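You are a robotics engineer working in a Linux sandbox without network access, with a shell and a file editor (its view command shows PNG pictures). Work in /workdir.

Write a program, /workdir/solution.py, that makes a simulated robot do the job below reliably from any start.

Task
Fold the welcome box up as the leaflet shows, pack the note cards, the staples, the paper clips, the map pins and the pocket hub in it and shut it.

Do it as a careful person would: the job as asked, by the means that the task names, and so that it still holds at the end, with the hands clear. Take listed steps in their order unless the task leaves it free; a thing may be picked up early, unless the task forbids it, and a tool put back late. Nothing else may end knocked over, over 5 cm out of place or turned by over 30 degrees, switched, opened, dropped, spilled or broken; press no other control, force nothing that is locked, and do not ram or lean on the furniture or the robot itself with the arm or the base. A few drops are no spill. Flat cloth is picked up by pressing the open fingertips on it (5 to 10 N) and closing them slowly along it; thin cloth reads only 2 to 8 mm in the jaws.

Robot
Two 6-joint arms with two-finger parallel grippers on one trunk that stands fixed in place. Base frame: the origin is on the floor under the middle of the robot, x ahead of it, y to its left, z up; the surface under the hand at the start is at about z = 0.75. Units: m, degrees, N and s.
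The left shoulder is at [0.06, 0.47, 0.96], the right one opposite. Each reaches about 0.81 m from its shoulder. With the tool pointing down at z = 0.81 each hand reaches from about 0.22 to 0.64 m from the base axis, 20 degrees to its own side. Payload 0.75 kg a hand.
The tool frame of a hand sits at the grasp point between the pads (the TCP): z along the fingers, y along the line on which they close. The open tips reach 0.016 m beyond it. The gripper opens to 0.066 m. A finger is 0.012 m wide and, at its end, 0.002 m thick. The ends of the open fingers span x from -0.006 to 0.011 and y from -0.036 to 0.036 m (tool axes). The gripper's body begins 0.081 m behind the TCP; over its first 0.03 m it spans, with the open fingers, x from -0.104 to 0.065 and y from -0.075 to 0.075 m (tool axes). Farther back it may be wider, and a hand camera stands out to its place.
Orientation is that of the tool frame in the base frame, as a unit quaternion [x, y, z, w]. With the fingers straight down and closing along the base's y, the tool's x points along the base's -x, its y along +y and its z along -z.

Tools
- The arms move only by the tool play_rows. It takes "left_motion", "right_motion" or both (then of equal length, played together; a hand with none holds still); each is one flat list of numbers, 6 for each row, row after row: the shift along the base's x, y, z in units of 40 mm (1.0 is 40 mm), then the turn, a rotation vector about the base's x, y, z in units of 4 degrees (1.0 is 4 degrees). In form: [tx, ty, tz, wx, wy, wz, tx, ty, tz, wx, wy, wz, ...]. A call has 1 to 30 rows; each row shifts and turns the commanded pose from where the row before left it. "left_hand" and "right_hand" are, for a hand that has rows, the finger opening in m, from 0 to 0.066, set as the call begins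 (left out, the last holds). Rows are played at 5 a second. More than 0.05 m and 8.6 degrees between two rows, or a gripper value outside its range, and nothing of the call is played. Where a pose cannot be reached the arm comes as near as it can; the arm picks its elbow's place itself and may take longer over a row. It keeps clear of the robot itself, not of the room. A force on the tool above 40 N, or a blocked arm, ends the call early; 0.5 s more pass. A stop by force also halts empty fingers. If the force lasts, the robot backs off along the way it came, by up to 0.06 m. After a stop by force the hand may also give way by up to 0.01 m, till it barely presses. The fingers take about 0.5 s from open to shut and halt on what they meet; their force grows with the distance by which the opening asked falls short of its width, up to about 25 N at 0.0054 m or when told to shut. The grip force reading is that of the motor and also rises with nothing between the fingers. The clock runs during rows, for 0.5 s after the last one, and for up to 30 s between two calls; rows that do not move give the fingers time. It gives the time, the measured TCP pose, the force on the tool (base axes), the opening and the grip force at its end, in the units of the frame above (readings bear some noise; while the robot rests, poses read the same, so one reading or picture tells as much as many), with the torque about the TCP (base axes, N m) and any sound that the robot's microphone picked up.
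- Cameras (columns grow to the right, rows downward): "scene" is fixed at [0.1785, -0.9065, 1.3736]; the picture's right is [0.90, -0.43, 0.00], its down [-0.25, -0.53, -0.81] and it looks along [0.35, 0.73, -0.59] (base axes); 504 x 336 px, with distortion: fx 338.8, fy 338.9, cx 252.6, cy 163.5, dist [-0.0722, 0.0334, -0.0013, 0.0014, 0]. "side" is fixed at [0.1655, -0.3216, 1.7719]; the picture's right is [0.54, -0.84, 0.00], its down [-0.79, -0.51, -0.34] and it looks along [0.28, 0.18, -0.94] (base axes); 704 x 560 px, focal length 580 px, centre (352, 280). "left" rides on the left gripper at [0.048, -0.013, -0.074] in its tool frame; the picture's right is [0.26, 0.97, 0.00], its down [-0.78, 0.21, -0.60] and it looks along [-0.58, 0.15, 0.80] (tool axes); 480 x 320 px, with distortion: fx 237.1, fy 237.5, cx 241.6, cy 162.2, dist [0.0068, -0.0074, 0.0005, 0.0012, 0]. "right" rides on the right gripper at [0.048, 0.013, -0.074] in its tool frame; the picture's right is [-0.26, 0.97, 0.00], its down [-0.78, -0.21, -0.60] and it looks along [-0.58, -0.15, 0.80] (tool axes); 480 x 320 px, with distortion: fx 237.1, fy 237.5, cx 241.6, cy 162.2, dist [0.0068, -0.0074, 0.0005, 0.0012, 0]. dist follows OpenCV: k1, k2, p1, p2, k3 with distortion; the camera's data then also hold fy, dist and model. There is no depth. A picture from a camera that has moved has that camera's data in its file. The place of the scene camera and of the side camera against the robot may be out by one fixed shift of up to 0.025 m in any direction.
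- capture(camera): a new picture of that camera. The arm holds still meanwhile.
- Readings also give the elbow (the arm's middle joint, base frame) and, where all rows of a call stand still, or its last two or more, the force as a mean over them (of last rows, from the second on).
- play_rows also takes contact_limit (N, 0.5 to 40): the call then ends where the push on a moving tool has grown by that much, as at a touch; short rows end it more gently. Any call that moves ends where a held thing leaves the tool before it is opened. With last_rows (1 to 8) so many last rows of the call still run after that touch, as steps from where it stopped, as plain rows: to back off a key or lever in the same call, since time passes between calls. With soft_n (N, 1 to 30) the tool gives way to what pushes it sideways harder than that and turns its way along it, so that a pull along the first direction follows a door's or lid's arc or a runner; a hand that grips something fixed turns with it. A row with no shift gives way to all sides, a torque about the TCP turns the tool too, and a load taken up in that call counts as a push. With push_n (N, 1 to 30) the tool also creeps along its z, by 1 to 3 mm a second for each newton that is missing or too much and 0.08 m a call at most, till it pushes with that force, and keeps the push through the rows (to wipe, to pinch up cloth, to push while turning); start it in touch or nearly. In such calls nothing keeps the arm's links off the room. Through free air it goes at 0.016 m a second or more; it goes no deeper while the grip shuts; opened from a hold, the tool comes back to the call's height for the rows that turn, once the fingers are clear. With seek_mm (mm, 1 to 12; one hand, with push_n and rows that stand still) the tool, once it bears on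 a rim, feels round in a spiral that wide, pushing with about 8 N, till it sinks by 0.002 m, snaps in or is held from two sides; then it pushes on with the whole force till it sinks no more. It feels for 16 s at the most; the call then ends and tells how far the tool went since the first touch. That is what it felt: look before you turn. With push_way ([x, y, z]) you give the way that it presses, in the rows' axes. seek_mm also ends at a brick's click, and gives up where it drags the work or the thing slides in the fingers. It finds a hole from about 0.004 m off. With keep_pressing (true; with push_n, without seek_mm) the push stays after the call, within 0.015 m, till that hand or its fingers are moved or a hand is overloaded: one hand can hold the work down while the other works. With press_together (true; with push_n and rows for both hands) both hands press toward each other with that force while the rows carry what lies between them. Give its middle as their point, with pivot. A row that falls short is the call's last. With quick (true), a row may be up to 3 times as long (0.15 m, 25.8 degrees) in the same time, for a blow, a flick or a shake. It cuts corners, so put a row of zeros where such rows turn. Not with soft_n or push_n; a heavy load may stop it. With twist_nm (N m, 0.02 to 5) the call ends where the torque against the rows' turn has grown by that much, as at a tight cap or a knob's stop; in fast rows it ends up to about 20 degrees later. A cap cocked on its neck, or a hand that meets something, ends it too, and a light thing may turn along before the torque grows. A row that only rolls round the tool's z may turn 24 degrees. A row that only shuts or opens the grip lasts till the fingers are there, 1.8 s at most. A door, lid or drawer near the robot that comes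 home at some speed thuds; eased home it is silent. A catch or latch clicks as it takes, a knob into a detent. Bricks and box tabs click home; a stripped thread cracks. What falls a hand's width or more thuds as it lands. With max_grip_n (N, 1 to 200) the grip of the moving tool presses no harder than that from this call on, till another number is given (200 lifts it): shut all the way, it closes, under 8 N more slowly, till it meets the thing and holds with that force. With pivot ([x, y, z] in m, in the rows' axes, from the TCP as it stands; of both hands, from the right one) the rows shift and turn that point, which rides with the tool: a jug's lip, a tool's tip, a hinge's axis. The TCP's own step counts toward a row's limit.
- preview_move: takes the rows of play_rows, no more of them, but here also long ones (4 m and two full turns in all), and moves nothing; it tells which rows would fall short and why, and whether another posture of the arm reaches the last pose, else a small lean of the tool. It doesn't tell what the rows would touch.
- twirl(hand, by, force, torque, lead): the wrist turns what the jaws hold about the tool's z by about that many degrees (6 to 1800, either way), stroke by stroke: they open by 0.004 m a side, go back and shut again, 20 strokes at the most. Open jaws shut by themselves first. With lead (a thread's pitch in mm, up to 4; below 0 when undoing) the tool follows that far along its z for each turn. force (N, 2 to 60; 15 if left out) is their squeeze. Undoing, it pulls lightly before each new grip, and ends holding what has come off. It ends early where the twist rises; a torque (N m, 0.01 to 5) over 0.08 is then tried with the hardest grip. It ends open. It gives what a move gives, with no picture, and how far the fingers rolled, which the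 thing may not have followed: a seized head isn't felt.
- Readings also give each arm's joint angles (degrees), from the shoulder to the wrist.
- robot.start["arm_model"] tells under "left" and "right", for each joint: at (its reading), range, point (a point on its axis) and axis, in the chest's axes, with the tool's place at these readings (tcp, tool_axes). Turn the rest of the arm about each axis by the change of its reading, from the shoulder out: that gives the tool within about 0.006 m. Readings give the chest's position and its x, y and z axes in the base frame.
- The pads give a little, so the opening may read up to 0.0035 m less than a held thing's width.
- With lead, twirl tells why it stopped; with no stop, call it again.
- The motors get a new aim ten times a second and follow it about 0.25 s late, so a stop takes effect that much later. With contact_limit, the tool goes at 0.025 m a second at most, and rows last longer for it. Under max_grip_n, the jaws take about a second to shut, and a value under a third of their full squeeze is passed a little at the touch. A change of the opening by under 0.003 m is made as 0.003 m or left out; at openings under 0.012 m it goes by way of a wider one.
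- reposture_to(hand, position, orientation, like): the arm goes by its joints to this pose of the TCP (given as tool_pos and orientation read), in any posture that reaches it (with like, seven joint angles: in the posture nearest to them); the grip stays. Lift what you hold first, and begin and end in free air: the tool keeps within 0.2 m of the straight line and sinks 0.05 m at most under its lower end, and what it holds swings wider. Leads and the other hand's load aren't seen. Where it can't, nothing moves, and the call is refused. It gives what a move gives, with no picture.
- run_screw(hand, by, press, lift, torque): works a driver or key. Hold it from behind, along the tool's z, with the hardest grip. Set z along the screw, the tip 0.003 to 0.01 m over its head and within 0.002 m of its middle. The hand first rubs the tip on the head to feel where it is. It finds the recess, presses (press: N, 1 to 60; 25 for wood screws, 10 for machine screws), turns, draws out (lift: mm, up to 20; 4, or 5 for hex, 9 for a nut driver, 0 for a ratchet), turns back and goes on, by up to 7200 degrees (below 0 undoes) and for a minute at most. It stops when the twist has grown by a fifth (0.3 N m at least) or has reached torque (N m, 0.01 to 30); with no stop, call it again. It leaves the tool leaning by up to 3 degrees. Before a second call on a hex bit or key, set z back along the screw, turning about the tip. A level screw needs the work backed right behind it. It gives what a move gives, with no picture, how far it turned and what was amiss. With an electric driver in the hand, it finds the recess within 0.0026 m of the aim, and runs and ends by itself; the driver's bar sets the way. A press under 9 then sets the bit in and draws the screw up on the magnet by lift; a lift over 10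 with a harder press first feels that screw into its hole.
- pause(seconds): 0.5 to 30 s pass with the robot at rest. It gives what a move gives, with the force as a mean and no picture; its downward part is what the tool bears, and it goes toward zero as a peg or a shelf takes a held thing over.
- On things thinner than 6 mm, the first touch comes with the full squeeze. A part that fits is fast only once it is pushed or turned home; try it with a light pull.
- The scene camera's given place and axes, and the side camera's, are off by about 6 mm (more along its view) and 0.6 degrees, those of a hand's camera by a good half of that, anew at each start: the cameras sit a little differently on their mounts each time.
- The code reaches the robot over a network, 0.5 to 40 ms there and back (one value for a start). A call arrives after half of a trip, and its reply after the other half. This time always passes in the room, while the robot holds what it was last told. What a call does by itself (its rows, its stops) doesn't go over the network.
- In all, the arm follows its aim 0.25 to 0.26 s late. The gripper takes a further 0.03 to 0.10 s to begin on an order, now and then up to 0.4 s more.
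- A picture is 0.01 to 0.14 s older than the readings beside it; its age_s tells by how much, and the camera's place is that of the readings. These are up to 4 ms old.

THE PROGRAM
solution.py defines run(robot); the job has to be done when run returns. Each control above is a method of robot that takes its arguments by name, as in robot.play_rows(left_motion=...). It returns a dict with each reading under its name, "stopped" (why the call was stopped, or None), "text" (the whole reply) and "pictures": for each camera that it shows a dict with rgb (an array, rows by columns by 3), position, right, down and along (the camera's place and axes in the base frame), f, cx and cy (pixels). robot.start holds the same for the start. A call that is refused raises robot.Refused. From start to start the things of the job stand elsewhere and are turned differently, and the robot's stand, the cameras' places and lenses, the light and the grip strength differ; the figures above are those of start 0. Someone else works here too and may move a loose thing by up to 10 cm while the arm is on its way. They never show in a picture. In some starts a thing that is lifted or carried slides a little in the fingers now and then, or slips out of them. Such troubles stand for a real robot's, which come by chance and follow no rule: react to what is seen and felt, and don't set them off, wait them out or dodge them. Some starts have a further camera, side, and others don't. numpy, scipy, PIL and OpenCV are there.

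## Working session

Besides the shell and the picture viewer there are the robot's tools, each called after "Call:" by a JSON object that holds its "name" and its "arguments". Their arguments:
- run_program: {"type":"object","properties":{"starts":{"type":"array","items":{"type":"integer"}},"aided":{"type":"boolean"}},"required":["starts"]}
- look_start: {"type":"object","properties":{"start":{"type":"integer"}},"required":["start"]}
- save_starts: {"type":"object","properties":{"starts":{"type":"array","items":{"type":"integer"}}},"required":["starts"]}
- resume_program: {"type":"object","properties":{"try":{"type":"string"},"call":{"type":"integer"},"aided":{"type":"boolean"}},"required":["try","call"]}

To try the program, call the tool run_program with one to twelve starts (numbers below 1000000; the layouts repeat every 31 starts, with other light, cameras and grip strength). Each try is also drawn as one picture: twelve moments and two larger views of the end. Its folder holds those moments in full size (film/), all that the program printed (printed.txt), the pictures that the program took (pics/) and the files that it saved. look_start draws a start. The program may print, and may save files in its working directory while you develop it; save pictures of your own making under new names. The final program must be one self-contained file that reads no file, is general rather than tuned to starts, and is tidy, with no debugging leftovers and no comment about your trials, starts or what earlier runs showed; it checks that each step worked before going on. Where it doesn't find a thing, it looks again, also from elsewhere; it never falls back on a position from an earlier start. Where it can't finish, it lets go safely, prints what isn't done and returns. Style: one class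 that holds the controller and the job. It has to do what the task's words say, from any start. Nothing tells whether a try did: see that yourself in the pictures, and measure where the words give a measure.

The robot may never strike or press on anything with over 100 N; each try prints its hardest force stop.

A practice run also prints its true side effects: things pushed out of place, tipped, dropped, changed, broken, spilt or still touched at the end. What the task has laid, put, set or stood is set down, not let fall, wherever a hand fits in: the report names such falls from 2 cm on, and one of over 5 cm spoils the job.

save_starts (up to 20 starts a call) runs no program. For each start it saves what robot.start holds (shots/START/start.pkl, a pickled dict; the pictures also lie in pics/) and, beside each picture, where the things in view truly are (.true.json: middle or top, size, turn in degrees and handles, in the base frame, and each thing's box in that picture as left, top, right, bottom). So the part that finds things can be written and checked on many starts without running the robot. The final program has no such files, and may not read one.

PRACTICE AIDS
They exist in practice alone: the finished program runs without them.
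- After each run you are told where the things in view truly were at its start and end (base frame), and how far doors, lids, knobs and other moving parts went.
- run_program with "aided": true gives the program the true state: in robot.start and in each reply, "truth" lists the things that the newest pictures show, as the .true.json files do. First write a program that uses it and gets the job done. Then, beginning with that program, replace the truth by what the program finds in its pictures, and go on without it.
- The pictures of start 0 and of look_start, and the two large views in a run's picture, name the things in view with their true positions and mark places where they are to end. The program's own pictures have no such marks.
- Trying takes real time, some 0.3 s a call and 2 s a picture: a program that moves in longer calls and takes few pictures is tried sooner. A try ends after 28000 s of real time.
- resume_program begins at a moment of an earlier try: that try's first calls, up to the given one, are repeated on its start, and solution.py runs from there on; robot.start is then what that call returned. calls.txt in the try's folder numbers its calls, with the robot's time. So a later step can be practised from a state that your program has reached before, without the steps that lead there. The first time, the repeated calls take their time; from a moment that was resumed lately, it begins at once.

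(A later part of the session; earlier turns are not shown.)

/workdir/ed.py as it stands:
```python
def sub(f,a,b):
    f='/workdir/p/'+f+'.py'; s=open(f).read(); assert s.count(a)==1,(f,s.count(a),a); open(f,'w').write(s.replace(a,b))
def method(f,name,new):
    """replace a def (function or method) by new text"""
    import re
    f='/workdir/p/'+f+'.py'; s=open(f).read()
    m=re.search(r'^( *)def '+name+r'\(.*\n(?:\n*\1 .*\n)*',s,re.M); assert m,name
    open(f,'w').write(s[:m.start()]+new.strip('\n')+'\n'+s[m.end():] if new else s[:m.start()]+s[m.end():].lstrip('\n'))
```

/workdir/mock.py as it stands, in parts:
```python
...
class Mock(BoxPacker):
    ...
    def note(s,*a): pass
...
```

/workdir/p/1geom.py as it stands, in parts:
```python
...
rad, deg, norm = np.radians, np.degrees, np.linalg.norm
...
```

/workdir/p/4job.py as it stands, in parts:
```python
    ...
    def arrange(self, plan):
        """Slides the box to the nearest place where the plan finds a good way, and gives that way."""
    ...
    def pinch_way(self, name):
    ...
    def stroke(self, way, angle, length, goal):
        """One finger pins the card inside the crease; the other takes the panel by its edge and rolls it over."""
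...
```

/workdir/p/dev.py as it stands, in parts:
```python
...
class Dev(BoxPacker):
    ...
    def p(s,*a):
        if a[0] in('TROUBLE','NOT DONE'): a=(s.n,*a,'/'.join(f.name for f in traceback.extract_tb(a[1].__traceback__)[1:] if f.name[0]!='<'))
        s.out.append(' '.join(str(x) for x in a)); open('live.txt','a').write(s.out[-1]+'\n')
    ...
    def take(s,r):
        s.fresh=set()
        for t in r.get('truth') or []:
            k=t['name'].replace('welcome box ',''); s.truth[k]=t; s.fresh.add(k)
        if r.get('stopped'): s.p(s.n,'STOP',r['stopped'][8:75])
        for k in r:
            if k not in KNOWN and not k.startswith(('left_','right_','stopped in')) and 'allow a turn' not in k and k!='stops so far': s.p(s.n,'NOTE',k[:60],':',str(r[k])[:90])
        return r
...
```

Call:
{"name": "run_program", "arguments": {"starts": [31,34,43,37,60], "aided": true}}

```text
start 31: the program ran to its end; ended at 240 s after 99 calls; force stops 3, the hardest at 57 N; side effects: none; picture: runs/089_start31/film.png
truly, at the start (base frame, m): welcome box middle [0.347, -0.19, 0.751], turned 152.0 degrees; note cards middle [0.362, 0.132, 0.763], turned 91.0 degrees; welcome box inside top [0.346, -0.191, 0.753], turned 152.0 degrees; staples middle [0.447, 0.101, 0.762], turned 176.0 degrees; paper clips middle [0.447, 0.167, 0.764], turned -179.0 degrees; map pins middle [0.544, 0.094, 0.764], turned 174.0 degrees; pocket hub middle [0.544, 0.162, 0.762], turned -180.0 degrees; welcome box front wall middle [0.396, -0.096, 0.751], turned to -0.0 degrees (shut 90.0, open 0.0); welcome box wall top middle [0.409, -0.072, 0.751], turned to -0.0 degrees (shut 90.0, open 0.0); welcome box right front ear middle [0.286, -0.036, 0.751], turned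 to -0.0 degrees (shut 90.0, open 0.0); welcome box right side middle [0.236, -0.131, 0.751], turned to 0.0 degrees (shut 90.0, open 0.0); welcome box inner wall middle [0.422, -0.048, 0.751], turned to -0.0 degrees (shut 90.0, open 0.0); welcome box left front ear middle [0.508, -0.154, 0.751], turned to -0.0 degrees (shut 90.0, open 0.0); welcome box back wall middle [0.297, -0.283, 0.751], turned to -0.0 degrees (shut 90.0, open 0.0); welcome box left side middle [0.458, -0.249, 0.751], turned to 0.0 degrees (shut 90.0, open 0.0); welcome box right back ear middle [0.187, -0.224, 0.751], turned to 0.0 degrees (shut 90.0, open 0.0)
truly, at the end (base frame, m): welcome box middle [0.254, -0.149, 0.752], turned 154.0 degrees; note cards middle [0.362, 0.132, 0.763], turned 91.0 degrees; welcome box inside top [0.253, -0.15, 0.753], turned 154.0 degrees; staples middle [0.447, 0.101, 0.762], turned 176.0 degrees; paper clips middle [0.447, 0.167, 0.764], turned -179.0 degrees; map pins middle [0.544, 0.094, 0.764], turned 174.0 degrees; pocket hub middle [0.544, 0.162, 0.762], turned -180.0 degrees; welcome box left lid wing middle [0.266, -0.388, 0.752], turned to 0.1 degrees (shut 90.0, open 0.0); welcome box left back ear middle [0.32, -0.298, 0.752], turned to 0.8 degrees (shut 90.0, open 0.0); welcome box lid middle [0.163, -0.334, 0.751], turned to 0.0 degrees (shut 90.0, open 0.0); welcome box lid flap middle [0.121, -0.42, 0.752], turned to 0.5 degrees (shut 90.0, open 0.0); welcome box back wall middle [0.208, -0.244, 0.752], turned to -0.0 degrees (shut 90.0, open 0.0); welcome box left side middle [0.367, -0.204, 0.752], turned to 0.3 degrees (shut 90.0, open 0.0); goods tray middle [0.46, 0.129, 0.754], turned 88.0 degrees; welcome box left front ear middle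 [0.414, -0.107, 0.752], turned to 0.4 degrees (shut 90.0, open 0.0); box leaflet middle [0.717, -0.397, 0.883], turned -94.0 degrees
truly, parts that move: welcome box front wall turns from 90 (shut) to 0 (open) degrees: -0 at the start, -0 to 0.5 on the way, 0.3 at the end; welcome box wall top turns from 90 (shut) to 0 (open) degrees: -0 at the start, -0.1 to -0 on the way, -0.1 at the end; welcome box right front ear turns from 90 (shut) to 0 (open) degrees: -0 at the start, -0 to -0 on the way, -0 at the end; welcome box right side turns from 90 (shut) to 0 (open) degrees: 0 at the start, 0 to 0.1 on the way, 0.1 at the end; welcome box inner wall turns from 90 (shut) to 0 (open) degrees: -0 at the start, -0 to -0 on the way, -0 at the end; welcome box left front ear turns from 90 (shut) to 0 (open) degrees: -0 at the start, -0 to 0.5 on the way, 0.4 at the end; welcome box back wall turns from 90 (shut) to 0 (open) degrees: -0 at the start, -0.1 to 0.2 on the way, -0 at the end; welcome box left side turns from 90 (shut) to 0 (open) degrees: 0 at the start, 0 to 0.4 on the way, 0.3 at the end
Not done: raising the sides, turning the ears in, locking the front wall, raising the back wall, packing the map pins, packing the staples, packing the paper clips, packing the note cards, packing the pocket hub, shutting the lid; there is no place where the hands get at the box.

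start 34: the program ran to its end; ended at 1857 s after 846 calls; force stops 1, the hardest at 40 N; side effects: none; picture: runs/089_start34/film.png
truly, at the start (base frame, m): welcome box middle [0.397, -0.19, 0.751], turned 154.0 degrees; note cards middle [0.479, 0.195, 0.763], turned 59.0 degrees; welcome box inside top [0.396, -0.191, 0.753], turned 154.0 degrees; staples middle [0.534, 0.124, 0.762], turned 144.0 degrees; paper clips middle [0.57, 0.18, 0.764], turned 149.0 degrees; map pins middle [0.613, 0.067, 0.764], turned 142.0 degrees; pocket hub middle [0.649, 0.125, 0.762], turned 148.0 degrees; welcome box front wall middle [0.443, -0.095, 0.751], turned to -0.0 degrees (shut 90.0, open 0.0); welcome box right side middle [0.284, -0.135, 0.751], turned to 0.0 degrees (shut 90.0, open 0.0); welcome box back wall middle [0.35, -0.285, 0.751], turned to -0.0 degrees (shut 90.0, open 0.0); welcome box wall top middle [0.455, -0.07, 0.751], turned to -0.0 degrees (shut 90.0, open 0.0); welcome box right front ear middle [0.331, -0.038, 0.751], turned to -0.0 degrees (shut 90.0, open 0.0); welcome box left side middle [0.509, -0.245, 0.751], turned to 0.0 degrees (shut 90.0, open 0.0); welcome box right back ear middle [0.238, -0.229, 0.751], turned to 0.0 degrees (shut 90.0, open 0.0); welcome box inner wall middle [0.467, -0.046, 0.751], turned to 0.0 degrees (shut 90.0, open 0.0); welcome box left front ear middle [0.556, -0.148, 0.751], turned to -0.0 degrees (shut 90.0, open 0.0)
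truly, at the end (base frame, m): welcome box middle [0.372, -0.009, 0.751], turned -172.0 degrees; note cards middle [0.371, -0.021, 0.762], turned 98.0 degrees; welcome box inside top [0.372, -0.01, 0.753], turned -172.0 degrees; staples middle [0.313, 0.009, 0.761], turned 97.0 degrees; paper clips middle [0.424, 0.024, 0.763], turned 101.0 degrees; map pins middle [0.325, -0.055, 0.763], turned 101.0 degrees; pocket hub middle [0.431, -0.035, 0.761], turned 97.0 degrees; welcome box right back ear middle [0.309, -0.096, 0.776], turned to 89.9 degrees (shut 90.0, open 0.0); welcome box back wall middle [0.383, -0.09, 0.776], turned to 87.4 degrees (shut 90.0, open 0.0); welcome box wall top middle [0.361, 0.069, 0.8], turned to 89.9 degrees (shut 90.0, open 0.0); box leaflet middle [0.696, -0.335, 0.883], turned -107.0 degrees; welcome box front wall middle [0.361, 0.073, 0.776], turned to 89.4 degrees (shut 90.0, open 0.0); welcome box inner wall middle [0.362, 0.065, 0.776], turned to 89.2 degrees (shut 90.0, open 0.0); welcome box left front ear middle [0.433, 0.079, 0.776], turned to 89.6 degrees (shut 90.0, open 0.0); welcome box lid flap middle [0.362, 0.061, 0.783], turned to 88.1 degrees (shut 90.0, open 0.0); welcome box right front ear middle [0.289, 0.059, 0.776], turned to 89.6 degrees (shut 90.0, open 0.0)
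truly, parts that move: welcome box front wall turns from 90 (shut) to 0 (open) degrees: -0 at the start, -3.9 to 90.9 on the way, 89.4 at the end; welcome box right side turns from 90 (shut) to 0 (open) degrees: 0 at the start, 0 to 150 on the way, 89.2 at the end; welcome box back wall turns from 90 (shut) to 0 (open) degrees: -0 at the start, -0.8 to 90.6 on the way, 87.4 at the end; welcome box wall top turns from 90 (shut) to 0 (open) degrees: -0 at the start, -0.1 to 98.3 on the way, 89.9 at the end; welcome box right front ear turns from 90 (shut) to 0 (open) degrees: -0 at the start, -44.6 to 147.2 on the way, 89.6 at the end; welcome box left side turns from 90 (shut) to 0 (open) degrees: 0 at the start, 0 to 159 on the way, 89.9 at the end; welcome box right back ear turns from 90 (shut) to 0 (open) degrees: 0 at the start, -44.5 to 154.7 on the way, 89.9 at the end; welcome box inner wall turns from 90 (shut) to 0 (open) degrees: 0 at the start, 0 to 106.2 on the way, 89.2 at the end
  return _nanquantile_unchecked(

start 43: the program ran to its end; ended at 1795 s after 807 calls; force stops 1, the hardest at 44 N; side effects: none; picture: runs/089_start43/film.png
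truly, at the start (base frame, m): welcome box middle [0.455, -0.127, 0.751], turned 150.0 degrees; note cards middle [0.58, 0.339, 0.763], turned 10.0 degrees; welcome box inside top [0.454, -0.129, 0.753], turned 150.0 degrees; staples middle [0.563, 0.251, 0.762], turned 95.0 degrees; paper clips middle [0.628, 0.26, 0.764], turned 100.0 degrees; map pins middle [0.57, 0.154, 0.764], turned 93.0 degrees; pocket hub middle [0.637, 0.164, 0.762], turned 99.0 degrees; goods tray middle [0.592, 0.242, 0.754], turned 7.0 degrees; welcome box right side middle [0.346, -0.064, 0.751], turned to 0.0 degrees (shut 90.0, open 0.0); welcome box right back ear middle [0.294, -0.156, 0.751], turned to 0.0 degrees (shut 90.0, open 0.0); welcome box right front ear middle [0.4, 0.029, 0.751], turned to -0.0 degrees (shut 90.0, open 0.0); welcome box right lid wing middle [0.251, -0.251, 0.751], turned to 0.0 degrees (shut 90.0, open 0.0); welcome box back wall middle [0.402, -0.219, 0.751], turned to -0.0 degrees (shut 90.0, open 0.0); welcome box front wall middle [0.508, -0.036, 0.751], turned to -0.0 degrees (shut 90.0, open 0.0); welcome box inner wall middle [0.535, 0.011, 0.751], turned to -0.0 degrees (shut 90.0, open 0.0); welcome box wall top middle [0.522, -0.012, 0.751], turned to -0.0 degrees (shut 90.0, open 0.0)
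truly, at the end (base frame, m): welcome box middle [0.392, -0.018, 0.751], turned -175.0 degrees; note cards middle [0.389, -0.012, 0.762], turned -86.0 degrees; welcome box inside top [0.393, -0.02, 0.753], turned -175.0 degrees; staples middle [0.333, 0.002, 0.761], turned 94.0 degrees; paper clips middle [0.446, 0.008, 0.763], turned 95.0 degrees; map pins middle [0.343, -0.064, 0.763], turned 96.0 degrees; pocket hub middle [0.451, -0.052, 0.761], turned 96.0 degrees; welcome box right back ear middle [0.326, -0.102, 0.776], turned to 90.6 degrees (shut 90.0, open 0.0); goods tray middle [0.592, 0.242, 0.754], turned 7.0 degrees; welcome box back wall middle [0.4, -0.1, 0.776], turned to 87.5 degrees (shut 90.0, open 0.0); welcome box wall top middle [0.385, 0.06, 0.799], turned to 93.0 degrees (shut 90.0, open 0.0); welcome box front wall middle [0.385, 0.064, 0.776], turned to 89.4 degrees (shut 90.0, open 0.0); welcome box right front ear middle [0.313, 0.053, 0.776], turned to 89.6 degrees (shut 90.0, open 0.0); welcome box inner wall middle [0.385, 0.057, 0.776], turned to 86.2 degrees (shut 90.0, open 0.0); welcome box lid flap middle [0.386, 0.052, 0.781], turned to 87.6 degrees (shut 90.0, open 0.0); welcome box left front ear middle [0.457, 0.067, 0.776], turned to 89.6 degrees (shut 90.0, open 0.0)
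truly, parts that move: welcome box right side turns from 90 (shut) to 0 (open) degrees: 0 at the start, 0 to 147.4 on the way, 89.7 at the end; welcome box right back ear turns from 90 (shut) to 0 (open) degrees: 0 at the start, -31.1 to 154.6 on the way, 90.6 at the end; welcome box right front ear turns from 90 (shut) to 0 (open) degrees: -0 at the start, -31.2 to 147.6 on the way, 89.6 at the end; welcome box right lid wing turns from 90 (shut) to 0 (open) degrees: 0 at the start, 0 to 163.5 on the way, 96.9 at the end; welcome box back wall turns from 90 (shut) to 0 (open) degrees: -0 at the start, -1.2 to 90.6 on the way, 87.5 at the end; welcome box front wall turns from 90 (shut) to 0 (open) degrees: -0 at the start, -3.1 to 90.8 on the way, 89.4 at the end; welcome box inner wall turns from 90 (shut) to 0 (open) degrees: -0 at the start, -1 to 106.9 on the way, 86.2 at the end; welcome box wall top turns from 90 (shut) to 0 (open) degrees: -0 at the start, -0.1 to 98.3 on the way, 93 at the end

start 37: the program ran to its end; ended at 1069 s after 444 calls; force stops 0; side effects: none; picture: runs/089_start37/film.png
truly, at the start (base frame, m): welcome box middle [0.338, -0.095, 0.751], turned -176.0 degrees; note cards middle [0.398, 0.166, 0.763], turned 179.0 degrees; welcome box inside top [0.338, -0.097, 0.753], turned -176.0 degrees; staples middle [0.432, 0.25, 0.762], turned -96.0 degrees; paper clips middle [0.366, 0.252, 0.764], turned -91.0 degrees; map pins middle [0.444, 0.346, 0.764], turned -98.0 degrees; pocket hub middle [0.376, 0.349, 0.762], turned -92.0 degrees; welcome box front wall middle [0.331, 0.01, 0.751], turned to -0.0 degrees (shut 90.0, open 0.0); welcome box wall top middle [0.329, 0.037, 0.751], turned to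 -0.0 degrees (shut 90.0, open 0.0); welcome box inner wall middle [0.327, 0.064, 0.751], turned to -0.0 degrees (shut 90.0, open 0.0); welcome box left front ear middle [0.456, 0.02, 0.751], turned to -0.0 degrees (shut 90.0, open 0.0); welcome box left side middle [0.464, -0.087, 0.751], turned to 0.0 degrees (shut 90.0, open 0.0); welcome box right front ear middle [0.206, 0.003, 0.751], turned to -0.0 degrees (shut 90.0, open 0.0); welcome box right side middle [0.213, -0.104, 0.751], turned to 0.0 degrees (shut 90.0, open 0.0); welcome box back wall middle [0.346, -0.201, 0.751], turned to -0.0 degrees (shut 90.0, open 0.0); goods tray middle [0.405, 0.264, 0.754], turned 176.0 degrees
truly, at the end (base frame, m): welcome box middle [0.389, -0.129, 0.752], turned 166.0 degrees; note cards middle [0.398, 0.166, 0.763], turned 179.0 degrees; welcome box inside top [0.389, -0.13, 0.753], turned 166.0 degrees; staples middle [0.432, 0.25, 0.762], turned -96.0 degrees; paper clips middle [0.366, 0.252, 0.764], turned -91.0 degrees; map pins middle [0.444, 0.346, 0.764], turned -98.0 degrees; pocket hub middle [0.376, 0.349, 0.762], turned -92.0 degrees; welcome box lid flap middle [0.316, -0.422, 0.752], turned to 0.0 degrees (shut 90.0, open 0.0); welcome box lid middle [0.339, -0.329, 0.751], turned to 0.0 degrees (shut 90.0, open 0.0); welcome box left lid wing middle [0.451, -0.36, 0.752], turned to 0.0 degrees (shut 90.0, open 0.0); welcome box right lid wing middle [0.227, -0.304, 0.752], turned to 0.0 degrees (shut 90.0, open 0.0); goods tray middle [0.405, 0.264, 0.754], turned 176.0 degrees; welcome box back wall middle [0.364, -0.231, 0.751], turned to -0.0 degrees (shut 90.0, open 0.0); welcome box left back ear middle [0.443, -0.222, 0.776], turned to 91.0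 degrees (shut 90.0, open 0.0); welcome box right back ear middle [0.297, -0.186, 0.776], turned to 90.5 degrees (shut 90.0, open 0.0); welcome box left side middle [0.488, -0.153, 0.776], turned to 87.9 degrees (shut 90.0, open 0.0)
truly, parts that move: welcome box front wall turns from 90 (shut) to 0 (open) degrees: -0 at the start, -4.3 to 91.7 on the way, 51.9 at the end; welcome box wall top turns from 90 (shut) to 0 (open) degrees: -0 at the start, -0.1 to 59.7 on the way, 33.5 at the end; welcome box inner wall turns from 90 (shut) to 0 (open) degrees: -0 at the start, -0 to 120 on the way, 69.8 at the end; welcome box left front ear turns from 90 (shut) to 0 (open) degrees: -0 at the start, -35 to 148.5 on the way, 88 at the end; welcome box left side turns from 90 (shut) to 0 (open) degrees: 0 at the start, 0 to 148.3 on the way, 87.9 at the end; welcome box right front ear turns from 90 (shut) to 0 (open) degrees: -0 at the start, -38 to 147.9 on the way, 87.6 at the end; welcome box right side turns from 90 (shut) to 0 (open) degrees: 0 at the start, 0 to 149.1 on the way, 87.9 at the end; welcome box back wall turns from 90 (shut) to 0 (open) degrees: -0 at the start, -1.1 to 0.6 on the way, -0 at the end
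Not done: locking the front wall, raising the back wall, packing the map pins, packing the staples, packing the paper clips, packing the note cards, packing the pocket hub, shutting the lid; the box can't be made out.

start 60: the program ran to its end; ended at 1814 s after 826 calls; force stops 2, the hardest at 44 N; side effects: none; picture: runs/089_start60/film.png
truly, at the start (base frame, m): welcome box middle [0.407, -0.18, 0.751], turned 160.0 degrees; note cards middle [0.367, 0.118, 0.763], turned 119.0 degrees; welcome box inside top [0.406, -0.181, 0.753], turned 160.0 degrees; staples middle [0.456, 0.13, 0.762], turned -156.0 degrees; paper clips middle [0.426, 0.189, 0.764], turned -151.0 degrees; map pins middle [0.545, 0.169, 0.764], turned -158.0 degrees; pocket hub middle [0.514, 0.229, 0.762], turned -152.0 degrees; welcome box right front ear middle [0.326, -0.036, 0.751], turned to -0.0 degrees (shut 90.0, open 0.0); welcome box right side middle [0.289, -0.137, 0.751], turned to 0.0 degrees (shut 90.0, open 0.0); goods tray middle [0.455, 0.161, 0.754], turned 116.0 degrees; welcome box front wall middle [0.443, -0.08, 0.751], turned to -0.0 degrees (shut 90.0, open 0.0); welcome box right back ear middle [0.253, -0.235, 0.751], turned to 0.0 degrees (shut 90.0, open 0.0); welcome box wall top middle [0.452, -0.055, 0.751], turned to -0.0 degrees (shut 90.0, open 0.0); welcome box inner wall middle [0.462, -0.029, 0.751], turned to -0.0 degrees (shut 90.0, open 0.0); welcome box back wall middle [0.37, -0.279, 0.751], turned to -0.0 degrees (shut 90.0, open 0.0); welcome box right lid wing middle [0.226, -0.337, 0.751], turned to 0.0 degrees (shut 90.0, open 0.0)
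truly, at the end (base frame, m): welcome box middle [0.33, -0.099, 0.751], turned -174.0 degrees; note cards middle [0.331, -0.113, 0.762], turned 98.0 degrees; welcome box inside top [0.331, -0.101, 0.753], turned -174.0 degrees; staples middle [0.272, -0.082, 0.761], turned 96.0 degrees; paper clips middle [0.381, -0.065, 0.763], turned 95.0 degrees; map pins middle [0.276, -0.139, 0.763], turned 96.0 degrees; pocket hub middle [0.389, -0.132, 0.761], turned 95.0 degrees; welcome box back wall middle [0.339, -0.181, 0.776], turned to 87.4 degrees (shut 90.0, open 0.0); welcome box right back ear middle [0.265, -0.185, 0.775], turned to 90.3 degrees (shut 90.0, open 0.0); welcome box left back ear middle [0.413, -0.169, 0.776], turned to 90.1 degrees (shut 90.0, open 0.0); welcome box lid middle [0.331, -0.106, 0.8], turned to 92.2 degrees (shut 90.0, open 0.0); goods tray middle [0.455, 0.16, 0.754], turned 116.0 degrees; welcome box right lid wing middle [0.236, -0.113, 0.782], turned to 96.1 degrees (shut 90.0, open 0.0); welcome box right side middle [0.23, -0.11, 0.776], turned to 90.2 degrees (shut 90.0, open 0.0); box leaflet middle [0.704, -0.405, 0.883], turned -92.0 degrees; welcome box left lid wing middle [0.425, -0.092, 0.782], turned to 95.7 degrees (shut 90.0, open 0.0)
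truly, parts that move: welcome box right front ear turns from 90 (shut) to 0 (open) degrees: -0 at the start, -52.5 to 147 on the way, 89.6 at the end; welcome box right side turns from 90 (shut) to 0 (open) degrees: 0 at the start, 0 to 152.8 on the way, 90.2 at the end; welcome box front wall turns from 90 (shut) to 0 (open) degrees: -0 at the start, -5.2 to 90.7 on the way, 89.4 at the end; welcome box right back ear turns from 90 (shut) to 0 (open) degrees: 0 at the start, -52.4 to 154.8 on the way, 90.3 at the end; welcome box wall top turns from 90 (shut) to 0 (open) degrees: -0 at the start, -0.1 to 98.4 on the way, 92.1 at the end; welcome box inner wall turns from 90 (shut) to 0 (open) degrees: -0 at the start, -1 to 102.3 on the way, 87.1 at the end; welcome box back wall turns from 90 (shut) to 0 (open) degrees: -0 at the start, -1.8 to 90.6 on the way, 87.4 at the end; welcome box right lid wing turns from 90 (shut) to 0 (open) degrees: 0 at the start, -0.4 to 162.2 on the way, 96.1 at the end
```

```bash
cd /workdir; cp solution.py v/sol089.py; ./mm; echo; ./o 089_start31; grep -h -E "STOP|TROUBLE|NOT DONE|NOTE|^lid |^real|^cal|^box|END|clicks" runs/089_start{34,43,60,37}/out.txt | cut -c1-200
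```

```text
0 sh10 F>r13 cpu16 ; 1 sh10 F>r16 cpu17 ; 2 sh7 F>r13 N>l21 cpu29 ; 3 sh11 cpu31 ; 4 sh10 cpu20 ; 5 sh7 cpu32 ; 6 sh11 cpu20 ; 7 sh9 cpu24 ; 8:(52,-32,163) |B >(49,-35,163) r5 >(51,-35,147) r4 |S >(46,-29,171) r4 r5 >(42,-29,179) r3 >(42,-44,3) r13 |E r3 >(42,-26,179) >(36,-26,187) l8 >(33,-17,171) l27 r0 |F >(45,-23,131) r4 >(49,-20,147) r6 r3 lift_lid/arrange/arrange FAIL there is no place where t T990 cpu172
9 sh9 F>r16 cpu89 ; 10 sh9 cpu18 ; 11 sh11 F>r20 cpu42 ; 12 sh11 cpu22 ; 13 sh7 F>r13 cpu21 ; 14 sh8 cpu26 ; 15 sh10 cpu19 ; 16 sh8 cpu16 ; 17 sh13 cpu34 ; 18 sh9 F>r13 cpu17 ; 19 sh9 F>r13 P>l13 cpu26 ; 20 sh10 N>l15 cpu19 ; 21 sh12 F>r13 cpu24 ; 22 sh10 S>l22 N>r25 cpu31 ; 23 sh10 cpu21 ; 24 sh11 cpu27 ; 25 sh8 F>r13 P>r16 N>l13 cpu21 ; 26 sh10 cpu21 ; 27 sh7 B>r21 cpu15 ; 28 sh10 F>r15 cpu21 ; 29 sh8 F>r14 N>l13 cpu17 ; 30 sh8 F>r13 cpu19 ; 
== 089_start31
cal 1 1 1 1 1 2 2 2 1 1 1 1 1 1 1 1
box err -2.5 0.2 0.2 @.347 -.19 152 tray err 0.0 -1.0 0.0 edge [0.179 0.155]
MARK surveyed 48 t 149.0
MARK finding the blank 48 t 149.0
59 STOP in row 5 (right hand): the force on the tool passed its limit at 40
59 TROUBLE the right arm stopped: stopped in row 5 (right hand): the force on the tool passed its limit at 40 N (the readings are from after the stop); the commanded pose is now the measured one fold/stroke/move/play
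64 r @.32 -.176 151 
75 STOP in row 5 (right hand): the force on the tool passed its limit at 57
75 TROUBLE the right arm stopped: stopped in row 5 (right hand): the force on the tool passed its limit at 57 N (the readings are from after the stop); the commanded pose is now the measured one fold/stroke/move/play
80 r @.291 -.163 153 
91 STOP in row 5 (right hand): the force on the tool passed its limit at 55
91 TROUBLE the right arm stopped: stopped in row 5 (right hand): the force on the tool passed its limit at 55 N (the readings are from after the stop); the commanded pose is now the measured one fold/stroke/move/play
96 r @.254 -.149 154 
96 TROUBLE there is no place where the hands get at the box fold/arrange
96 NOT DONE there is no place where the hands get at the box fold_pair/persist/fold/arrange
END @.254 -.149 154 clicks 0
real 237 cpu 35 sim 240.4 calls 99

cal 1 1 1 2 1 1 1 1 1 1 1 0 1 1 1 1
box err -1.1 -1.2 -0.0 @ 0.397 -0.19 154  tray err 0.0 3.0 0.0 edge [0.181 0.269]
108 STOP in row 5 (right hand): the held thing left the tool; the commanded 
403 STOP in row 3 (left hand): the held thing left the tool; the commanded p
420 NOTE heard : click, click
clicks 2
484 STOP in row 2 (right hand): the force on the tool passed its limit at 40
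484 TROUBLE the right arm stopped: stopped in row 2 (right hand): the force on the tool passed its limit at 40 N (the readings are from after the stop); the commanded pose is now the measured one fold
lid flap hold 98 set 2.4 score -3
lid flap hold 98 set 3.7 score -3
lid flap hold 98 set 11.1 score -3
lid flap hold 98 set 59.1 score -3
lid 91 0.99 0.31
END @ 0.372 -0.009 188  fw=89 bw=87 wt=90 rfe=90 rbe=90 iw=89 lfe=90 lf=88 clicks 2
real 1770 cpu 122 sim 1857.3 calls 846
cal 2 1 2 1 1 1 1 1 2 1 2 1 0 1 1 1
box err 5.5 5.1 0.6 @ 0.455 -0.127 150  tray err 8.0 6.0 1.0 edge [0.223 0.263]
201 STOP in row 5 (right hand): the held thing left the tool; the commanded 
375 STOP in row 3 (left hand): the held thing left the tool; the commanded p
378 STOP in row 3 (left hand): the held thing left the tool; the commanded p
393 NOTE heard : click, click
clicks 2
lid flap hold 98 set 0.8 score -3
544 STOP in row 2 (right hand): the force on the tool passed its limit at 44
544 TROUBLE the right arm stopped: stopped in row 2 (right hand): the force on the tool passed its limit at 44 N (the readings are from after the stop); the commanded pose is now the measured one fold
lid flap hold 98 set 16.0 score -3
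lid flap hold 98 set 59.2 score -3
698 TROUBLE the note cards didn't come to lie in the box pack/pack
711 TROUBLE the pocket hub moved pack/pack/carry
lid 92 0.99 0.3
END @ 0.392 -0.018 185  rbe=91 rfe=90 bw=88 fw=89 iw=86 wt=93 lf=88 lfe=90 clicks 2
real 1672 cpu 122 sim 1795.1 calls 807
cal 0 1 1 1 1 1 1 1 1 1 1 1 1 1 1 1
box err -1.8 -2.9 -0.1 @ 0.407 -0.18 160  tray err 1.0 -1.0 0.0 edge [0.16 0.16]
123 STOP in row 5 (right hand): the held thing left the tool; the commanded 
126 STOP in row 2 (right hand): the force on the tool passed its limit at 44
126 TROUBLE the right arm stopped: stopped in row 2 (right hand): the force on the tool passed its limit at 44 N (the readings are from after the stop); the commanded pose is now the measured one fold
200 STOP in row 5 (right hand): the held thing left the tool; the commanded 
422 STOP in row 4 (left hand): the held thing left the tool; the commanded p
424 STOP in row 4 (left hand): the held thing left the tool; the commanded p
427 STOP in row 1 (left hand): the held thing left the tool; the commanded p
441 NOTE heard : click, click
clicks 2
488 STOP in row 1 (right hand): the force on the tool passed its limit at 44
488 TROUBLE the right arm stopped: stopped in row 1 (right hand): the force on the tool passed its limit at 44 N (the readings are from after the stop); the commanded pose is now the measured one fold
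491 STOP in row 3 (right hand): the held thing left the tool; the commanded 
lid flap hold 98 set 16.4 score -3
lid flap hold 98 set 60.5 score -3
lid 92 0.98 0.31
END @ 0.33 -0.099 186  rs=90 rbe=90 bw=87 rlw=96 l=92 llw=96 lbe=90 clicks 2
real 1710 cpu 115 sim 1814.1 calls 826
cal 2 1 2 1 2 1 1 2 1 1 1 2 1 0 2 1
box err 3.1 -3.7 -0.4 @ 0.338 -0.095 184  tray err 7.0 0.0 0.0 edge [0.192 0.192]
389 STOP in row 4 (left hand): the held thing left the tool; the commanded p
391 STOP in row 4 (left hand): the held thing left the tool; the commanded p
393 STOP in row 3 (left hand): the held thing left the tool; the commanded p
412 TROUBLE the box can't be made out lock_front/look/look
422 TROUBLE the box can't be made out look/look
432 TROUBLE the box can't be made out look/look
442 TROUBLE the box can't be made out look/look
442 NOT DONE the box can't be made out build_front/persist/look/look
END @ 0.389 -0.129 166  ls=88 rbe=90 lbe=91 clicks 0
real 1067 cpu 144 sim 1069.2 calls 444
```

```bash
cd /workdir && python3 - <<'E'
from ed import *
sub('dev',"a=(s.n,*a,'/'.join","a=(s.n,a[0],str(a[1]).split(':')[0],'/'.join")
sub('dev',"if r.get('stopped'): s.p(s.n,'STOP',r['stopped'][8:75])","if r.get('stopped'): s.p(s.n,'gave' if 'left the tool' in r['stopped'] else 'STOP '+r['stopped'][11:].split('(the read')[0].replace('the force on the tool passed its limit at',''))")
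E
cat > oo <<'E'
#!/usr/bin/env python3
"""very short digest of runs"""
import sys,glob,re,os
n=sys.argv[1] if len(sys.argv)>1 and sys.argv[1]!='-' else sorted(os.listdir('/workdir/runs'))[-1][:3]
for r in sorted(glob.glob(f'/workdir/runs/{n}*')):
    o=['==',r[14:]]; last=None; uns=0
    for l in open(r+'/out.txt'):
        w=l.split()
        if m:=re.match(r'([a-z ]+) (?:hold|turn) (\d+) set (\S+)',l):
            k=''.join(x[0] for x in m[1].split()); v=str(round(float(m[3])))
            if k==last and o[-1][-1].isdigit(): o[-1]+=','+v
            else: o.append(k+':'+v)
            last=k
        elif m:=re.match(r'(\d+) look \w (UNSURE)? \d+ \S+ err (\S+) (\S+) (\S+)([^@]*)',l):
            if m[2]: uns+=1
            else:
                b=[x for x in m[6].split() if abs(int(re.search(r'[+-]\d+',x)[0]))>5]+[f'{m[3]},{m[4]}mm']*(abs(complex(float(m[3]),float(m[4])))>5)
                if b: o.append(f'({m[1]} '+' '.join(b)+')')
        elif w[1:2] in(['STOP'],['TROUBLE'],['NOT']) or w[0] in('EXC','lid','clicks','END','real') or 'NOTE' in l and 'click' not in l: o.append('['+' '.join(w).replace('TROUBLE the','').replace('right arm stopped','').replace('left arm stopped','').replace('/move/play','')[:130]+']')
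    print(*o,'unsure',uns)
E
chmod +x oo; ./oo 089 | sed 's/: stopped in row[^]]*//g'; sed -n 49,62p runs/089_start31/calls.txt | cut -c1-150
```

```text
== 089_start31 [59 STOP in row 5 (right hand): the force on the tool passed its limit at 40] [59  ] [75 STOP in row 5 (right hand): the force on the tool passed its limit at 57] [75  ] [91 STOP in row 5 (right hand): the force on the tool passed its limit at 55] [91  ] [96 re is no place where the hands get at the box fold/arrange] [96 NOT DONE there is no place where the hands get at the box fold_pair/persist/fold/arrange] [END @ 0.254 -0.149 154 clicks 0] [real 237 cpu 35 sim 240.4 calls 99] unsure 0
== 089_start34 (66 rs+6) rs:15,39,65 [108 STOP in row 5 (right hand): the held thing left the tool; the commanded] rs:86 ls:8,34,62,84,86,93 lbe:92 rbe:92 lfe:86 rfe:86 (352 wt+10) wt:28 (374 wt+8 iw-7) (384 wt+9 iw-7) [403 STOP in row 3 (left hand): the held thing left the tool; the commanded p] (416 fw-10) [clicks 2] llw:5,43 [484 STOP in row 2 (right hand): the force on the tool passed its limit at 40] [484  ] llw:97 (522 -0.3,-5.3mm) rlw:41,69,97 lf:2,4 (621 lf-26) lf:11,59 [lid 91 0.99 0.31] [END @ 0.372 -0.009 188 fw=89 bw=87 wt=90 rfe=90 rbe=90 iw=89 lfe=90 lf=88 clicks 2] [real 1770 cpu 122 sim 1857.3 calls 846] unsure 7
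== 089_start37 (64 ls+9) ls:15,29,50,71,87 rs:31,62,88 lbe:92 rbe:91 lfe:87 rfe:87 wt:10 (340 wt+6) wt:36 (373 wt+6) [389 STOP in row 4 (left hand): the held thing left the tool; the commanded p] [391 STOP in row 4 (left hand): the held thing left the tool; the commanded p] [393 STOP in row 3 (left hand): the held thing left the tool; the commanded p] [412  box can't be made out lock_front/look/look] [422  box can't be made out look/look] [432  box can't be made out look/look] [442  box can't be made out look/look] [442 NOT DONE the box can't be made out build_front/persist/look/look] [END @ 0.389 -0.129 166 ls=88 rbe=90 lbe=91 clicks 0] [real 1067 cpu 144 sim 1069.2 calls 444] unsure 20
== 089_start43 (77 rs+7) rs:14,36,63,87 ls:4 (159 ls-7) ls:26,57,85 [201 STOP in row 5 (right hand): the held thing left the tool; the commanded] ls:88 lbe:92 rbe:93 lfe:86 rfe:87 (325 wt+7) wt:29 [375 STOP in row 3 (left hand): the held thing left the tool; the commanded p] [378 STOP in row 3 (left hand): the held thing left the tool; the commanded p] (389 fw-8) [clicks 2] llw:41,70,96 rlw:41,68,96 lf:1 [544 STOP in row 2 (right hand): the force on the tool passed its limit at 44] [544  ] (566 lf-20) lf:16,59 (638 iw+8) (653 iw+8) (665 iw+7) (679 iw+8) (698 iw+8) [698  note cards didn't come to lie in the box pack/pack] [711  pocket hub moved pack/pack/carry] (750 iw+7) (760 iw+8) [lid 92 0.99 0.3] [END @ 0.392 -0.018 185 rbe=91 rfe=90 bw=88 fw=89 iw=86 wt=93 lf=88 lfe=90 clicks 2] [real 1672 cpu 122 sim 1795.1 calls 807] unsure 8
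== 089_start60 rs:18,44,66,86 [123 STOP in row 5 (right hand): the held thing left the tool; the commanded] [126 STOP in row 2 (right hand): the force on the tool passed its limit at 44] [126  ] ls:8,36,62 [200 STOP in row 5 (right hand): the held thing left the tool; the commanded] ls:80,88 lbe:93 rbe:93 lfe:86 rfe:86 wt:20,38 [422 STOP in row 4 (left hand): the held thing left the tool; the commanded p] [424 STOP in row 4 (left hand): the held thing left the tool; the commanded p] [427 STOP in row 1 (left hand): the held thing left the tool; the commanded p] (437 fw-8) [clicks 2] llw:42 [488 STOP in row 1 (right hand): the force on the tool passed its limit at 44] [488  ] [491 STOP in row 3 (right hand): the held thing left the tool; the commanded] llw:96 rlw:40,69,96 (592 lf-22) lf:16,60 [lid 92 0.98 0.31] [END @ 0.33 -0.099 186 rs=90 rbe=90 bw=87 rlw=96 l=92 llw=96 lbe=90 clicks 2] [real 1710 cpu 115 sim 1814.1 calls 826] unsure 6
49 154.0 s play_rows
50 154.9 s play_rows
51 155.7 s play_rows
52 156.4 s play_rows
53 157.3 s play_rows
54 158.2 s play_rows
55 159.5 s play_rows
56 161.5 s play_rows
57 163.1 s play_rows
58 164.6 s play_rows
59 166.4 s play_rows
60 167.5 s play_rows
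61 169.1 s play_rows
62 170.2 s play_rows
```

```bash
cd /workdir && cat > p/x.py <<'E'
STATE=('089_start31',48)
def job(d):
    d.verbose='side' if 'side' in d.robot.start['pictures'] else 'scene'
    w=d.arrange(lambda:d.pinch_way('right side')); d.p(w.score,w.planar,w.side,deg(w.path[::4]).round())
    pr=d.press
    def press(h,n): d.note(h,'down'); pr(h,n); d.note(h,'pressed'+str(deg(d.arm[h].lag).round(1)))
    d.press=press
    d.stroke(w,0,0.0475,159)
E
./mk
```

```text
(no output)
```

Call:
{"name": "resume_program", "arguments": {"try": "089_start31", "call": 48, "aided": true}}

```text
start 31: the program ran to its end; ended at 149 s after 0 calls; force stops 0; side effects: none; picture: runs/090_start31/film.png
truly, at the start (base frame, m): welcome box middle [0.347, -0.19, 0.751], turned 152.0 degrees; note cards middle [0.362, 0.132, 0.763], turned 91.0 degrees; welcome box inside top [0.346, -0.191, 0.753], turned 152.0 degrees; staples middle [0.447, 0.101, 0.762], turned 176.0 degrees; paper clips middle [0.447, 0.167, 0.764], turned -179.0 degrees; map pins middle [0.544, 0.094, 0.764], turned 174.0 degrees; pocket hub middle [0.544, 0.162, 0.762], turned -180.0 degrees; welcome box front wall middle [0.396, -0.096, 0.751], turned to -0.0 degrees (shut 90.0, open 0.0); welcome box wall top middle [0.409, -0.072, 0.751], turned to -0.0 degrees (shut 90.0, open 0.0); welcome box right front ear middle [0.286, -0.036, 0.751], turned to -0.0 degrees (shut 90.0, open 0.0); welcome box right side middle [0.236, -0.131, 0.751], turned to 0.0 degrees (shut 90.0, open 0.0); welcome box inner wall middle [0.422, -0.048, 0.751], turned to -0.0 degrees (shut 90.0, open 0.0); welcome box left front ear middle [0.508, -0.154, 0.751], turned to -0.0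 degrees (shut 90.0, open 0.0); welcome box back wall middle [0.297, -0.283, 0.751], turned to -0.0 degrees (shut 90.0, open 0.0); welcome box left side middle [0.458, -0.249, 0.751], turned to 0.0 degrees (shut 90.0, open 0.0); welcome box right back ear middle [0.187, -0.224, 0.751], turned to 0.0 degrees (shut 90.0, open 0.0)
truly, at the end (base frame, m): welcome box middle [0.347, -0.19, 0.751], turned 152.0 degrees; note cards middle [0.362, 0.132, 0.763], turned 91.0 degrees; welcome box inside top [0.346, -0.191, 0.753], turned 152.0 degrees; staples middle [0.447, 0.101, 0.762], turned 176.0 degrees; paper clips middle [0.447, 0.167, 0.764], turned -179.0 degrees; map pins middle [0.544, 0.094, 0.764], turned 174.0 degrees; pocket hub middle [0.544, 0.162, 0.762], turned -180.0 degrees; welcome box left lid wing middle [0.35, -0.429, 0.751], turned to 0.0 degrees (shut 90.0, open 0.0); welcome box lid middle [0.25, -0.372, 0.751], turned to -0.0 degrees (shut 90.0, open 0.0); welcome box left back ear middle [0.408, -0.341, 0.751], turned to 0.0 degrees (shut 90.0, open 0.0); welcome box lid flap middle [0.205, -0.457, 0.751], turned to 0.0 degrees (shut 90.0, open 0.0); welcome box back wall middle [0.297, -0.283, 0.751], turned to -0.0 degrees (shut 90.0, open 0.0); goods tray middle [0.46, 0.129, 0.754], turned 88.0 degrees; welcome box right lid wing middle [0.147, -0.32, 0.751], turned to 0.0 degrees (shut 90.0, open 0.0); welcome box left side middle [0.458, -0.249, 0.751], turned to 0.0 degrees (shut 90.0, open 0.0); welcome box right back ear middle [0.187, -0.224, 0.751], turned to 0.0 degrees (shut 90.0, open 0.0)
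truly, parts that move: welcome box front wall turns from 90 (shut) to 0 (open) degrees: -0 at the start, -0 to -0 on the way, -0 at the end; welcome box wall top turns from 90 (shut) to 0 (open) degrees: -0 at the start, -0 to -0 on the way, -0 at the end; welcome box right front ear turns from 90 (shut) to 0 (open) degrees: -0 at the start, -0 to -0 on the way, -0 at the end; welcome box right side turns from 90 (shut) to 0 (open) degrees: 0 at the start, 0 to 0 on the way, 0 at the end; welcome box inner wall turns from 90 (shut) to 0 (open) degrees: -0 at the start, -0 to -0 on the way, -0 at the end; welcome box left front ear turns from 90 (shut) to 0 (open) degrees: -0 at the start, -0 to -0 on the way, -0 at the end; welcome box back wall turns from 90 (shut) to 0 (open) degrees: -0 at the start, -0 to -0 on the way, -0 at the end; welcome box left side turns from 90 (shut) to 0 (open) degrees: 0 at the start, 0 to 0 on the way, 0 at the end
```

```bash
cd /workdir && ./o
```

```text
== 090_start31
EXC Trouble('there is no place where the hands get at the box') job:1734 arrange:1018
real 0 cpu 1 sim 149.0 calls 48
```

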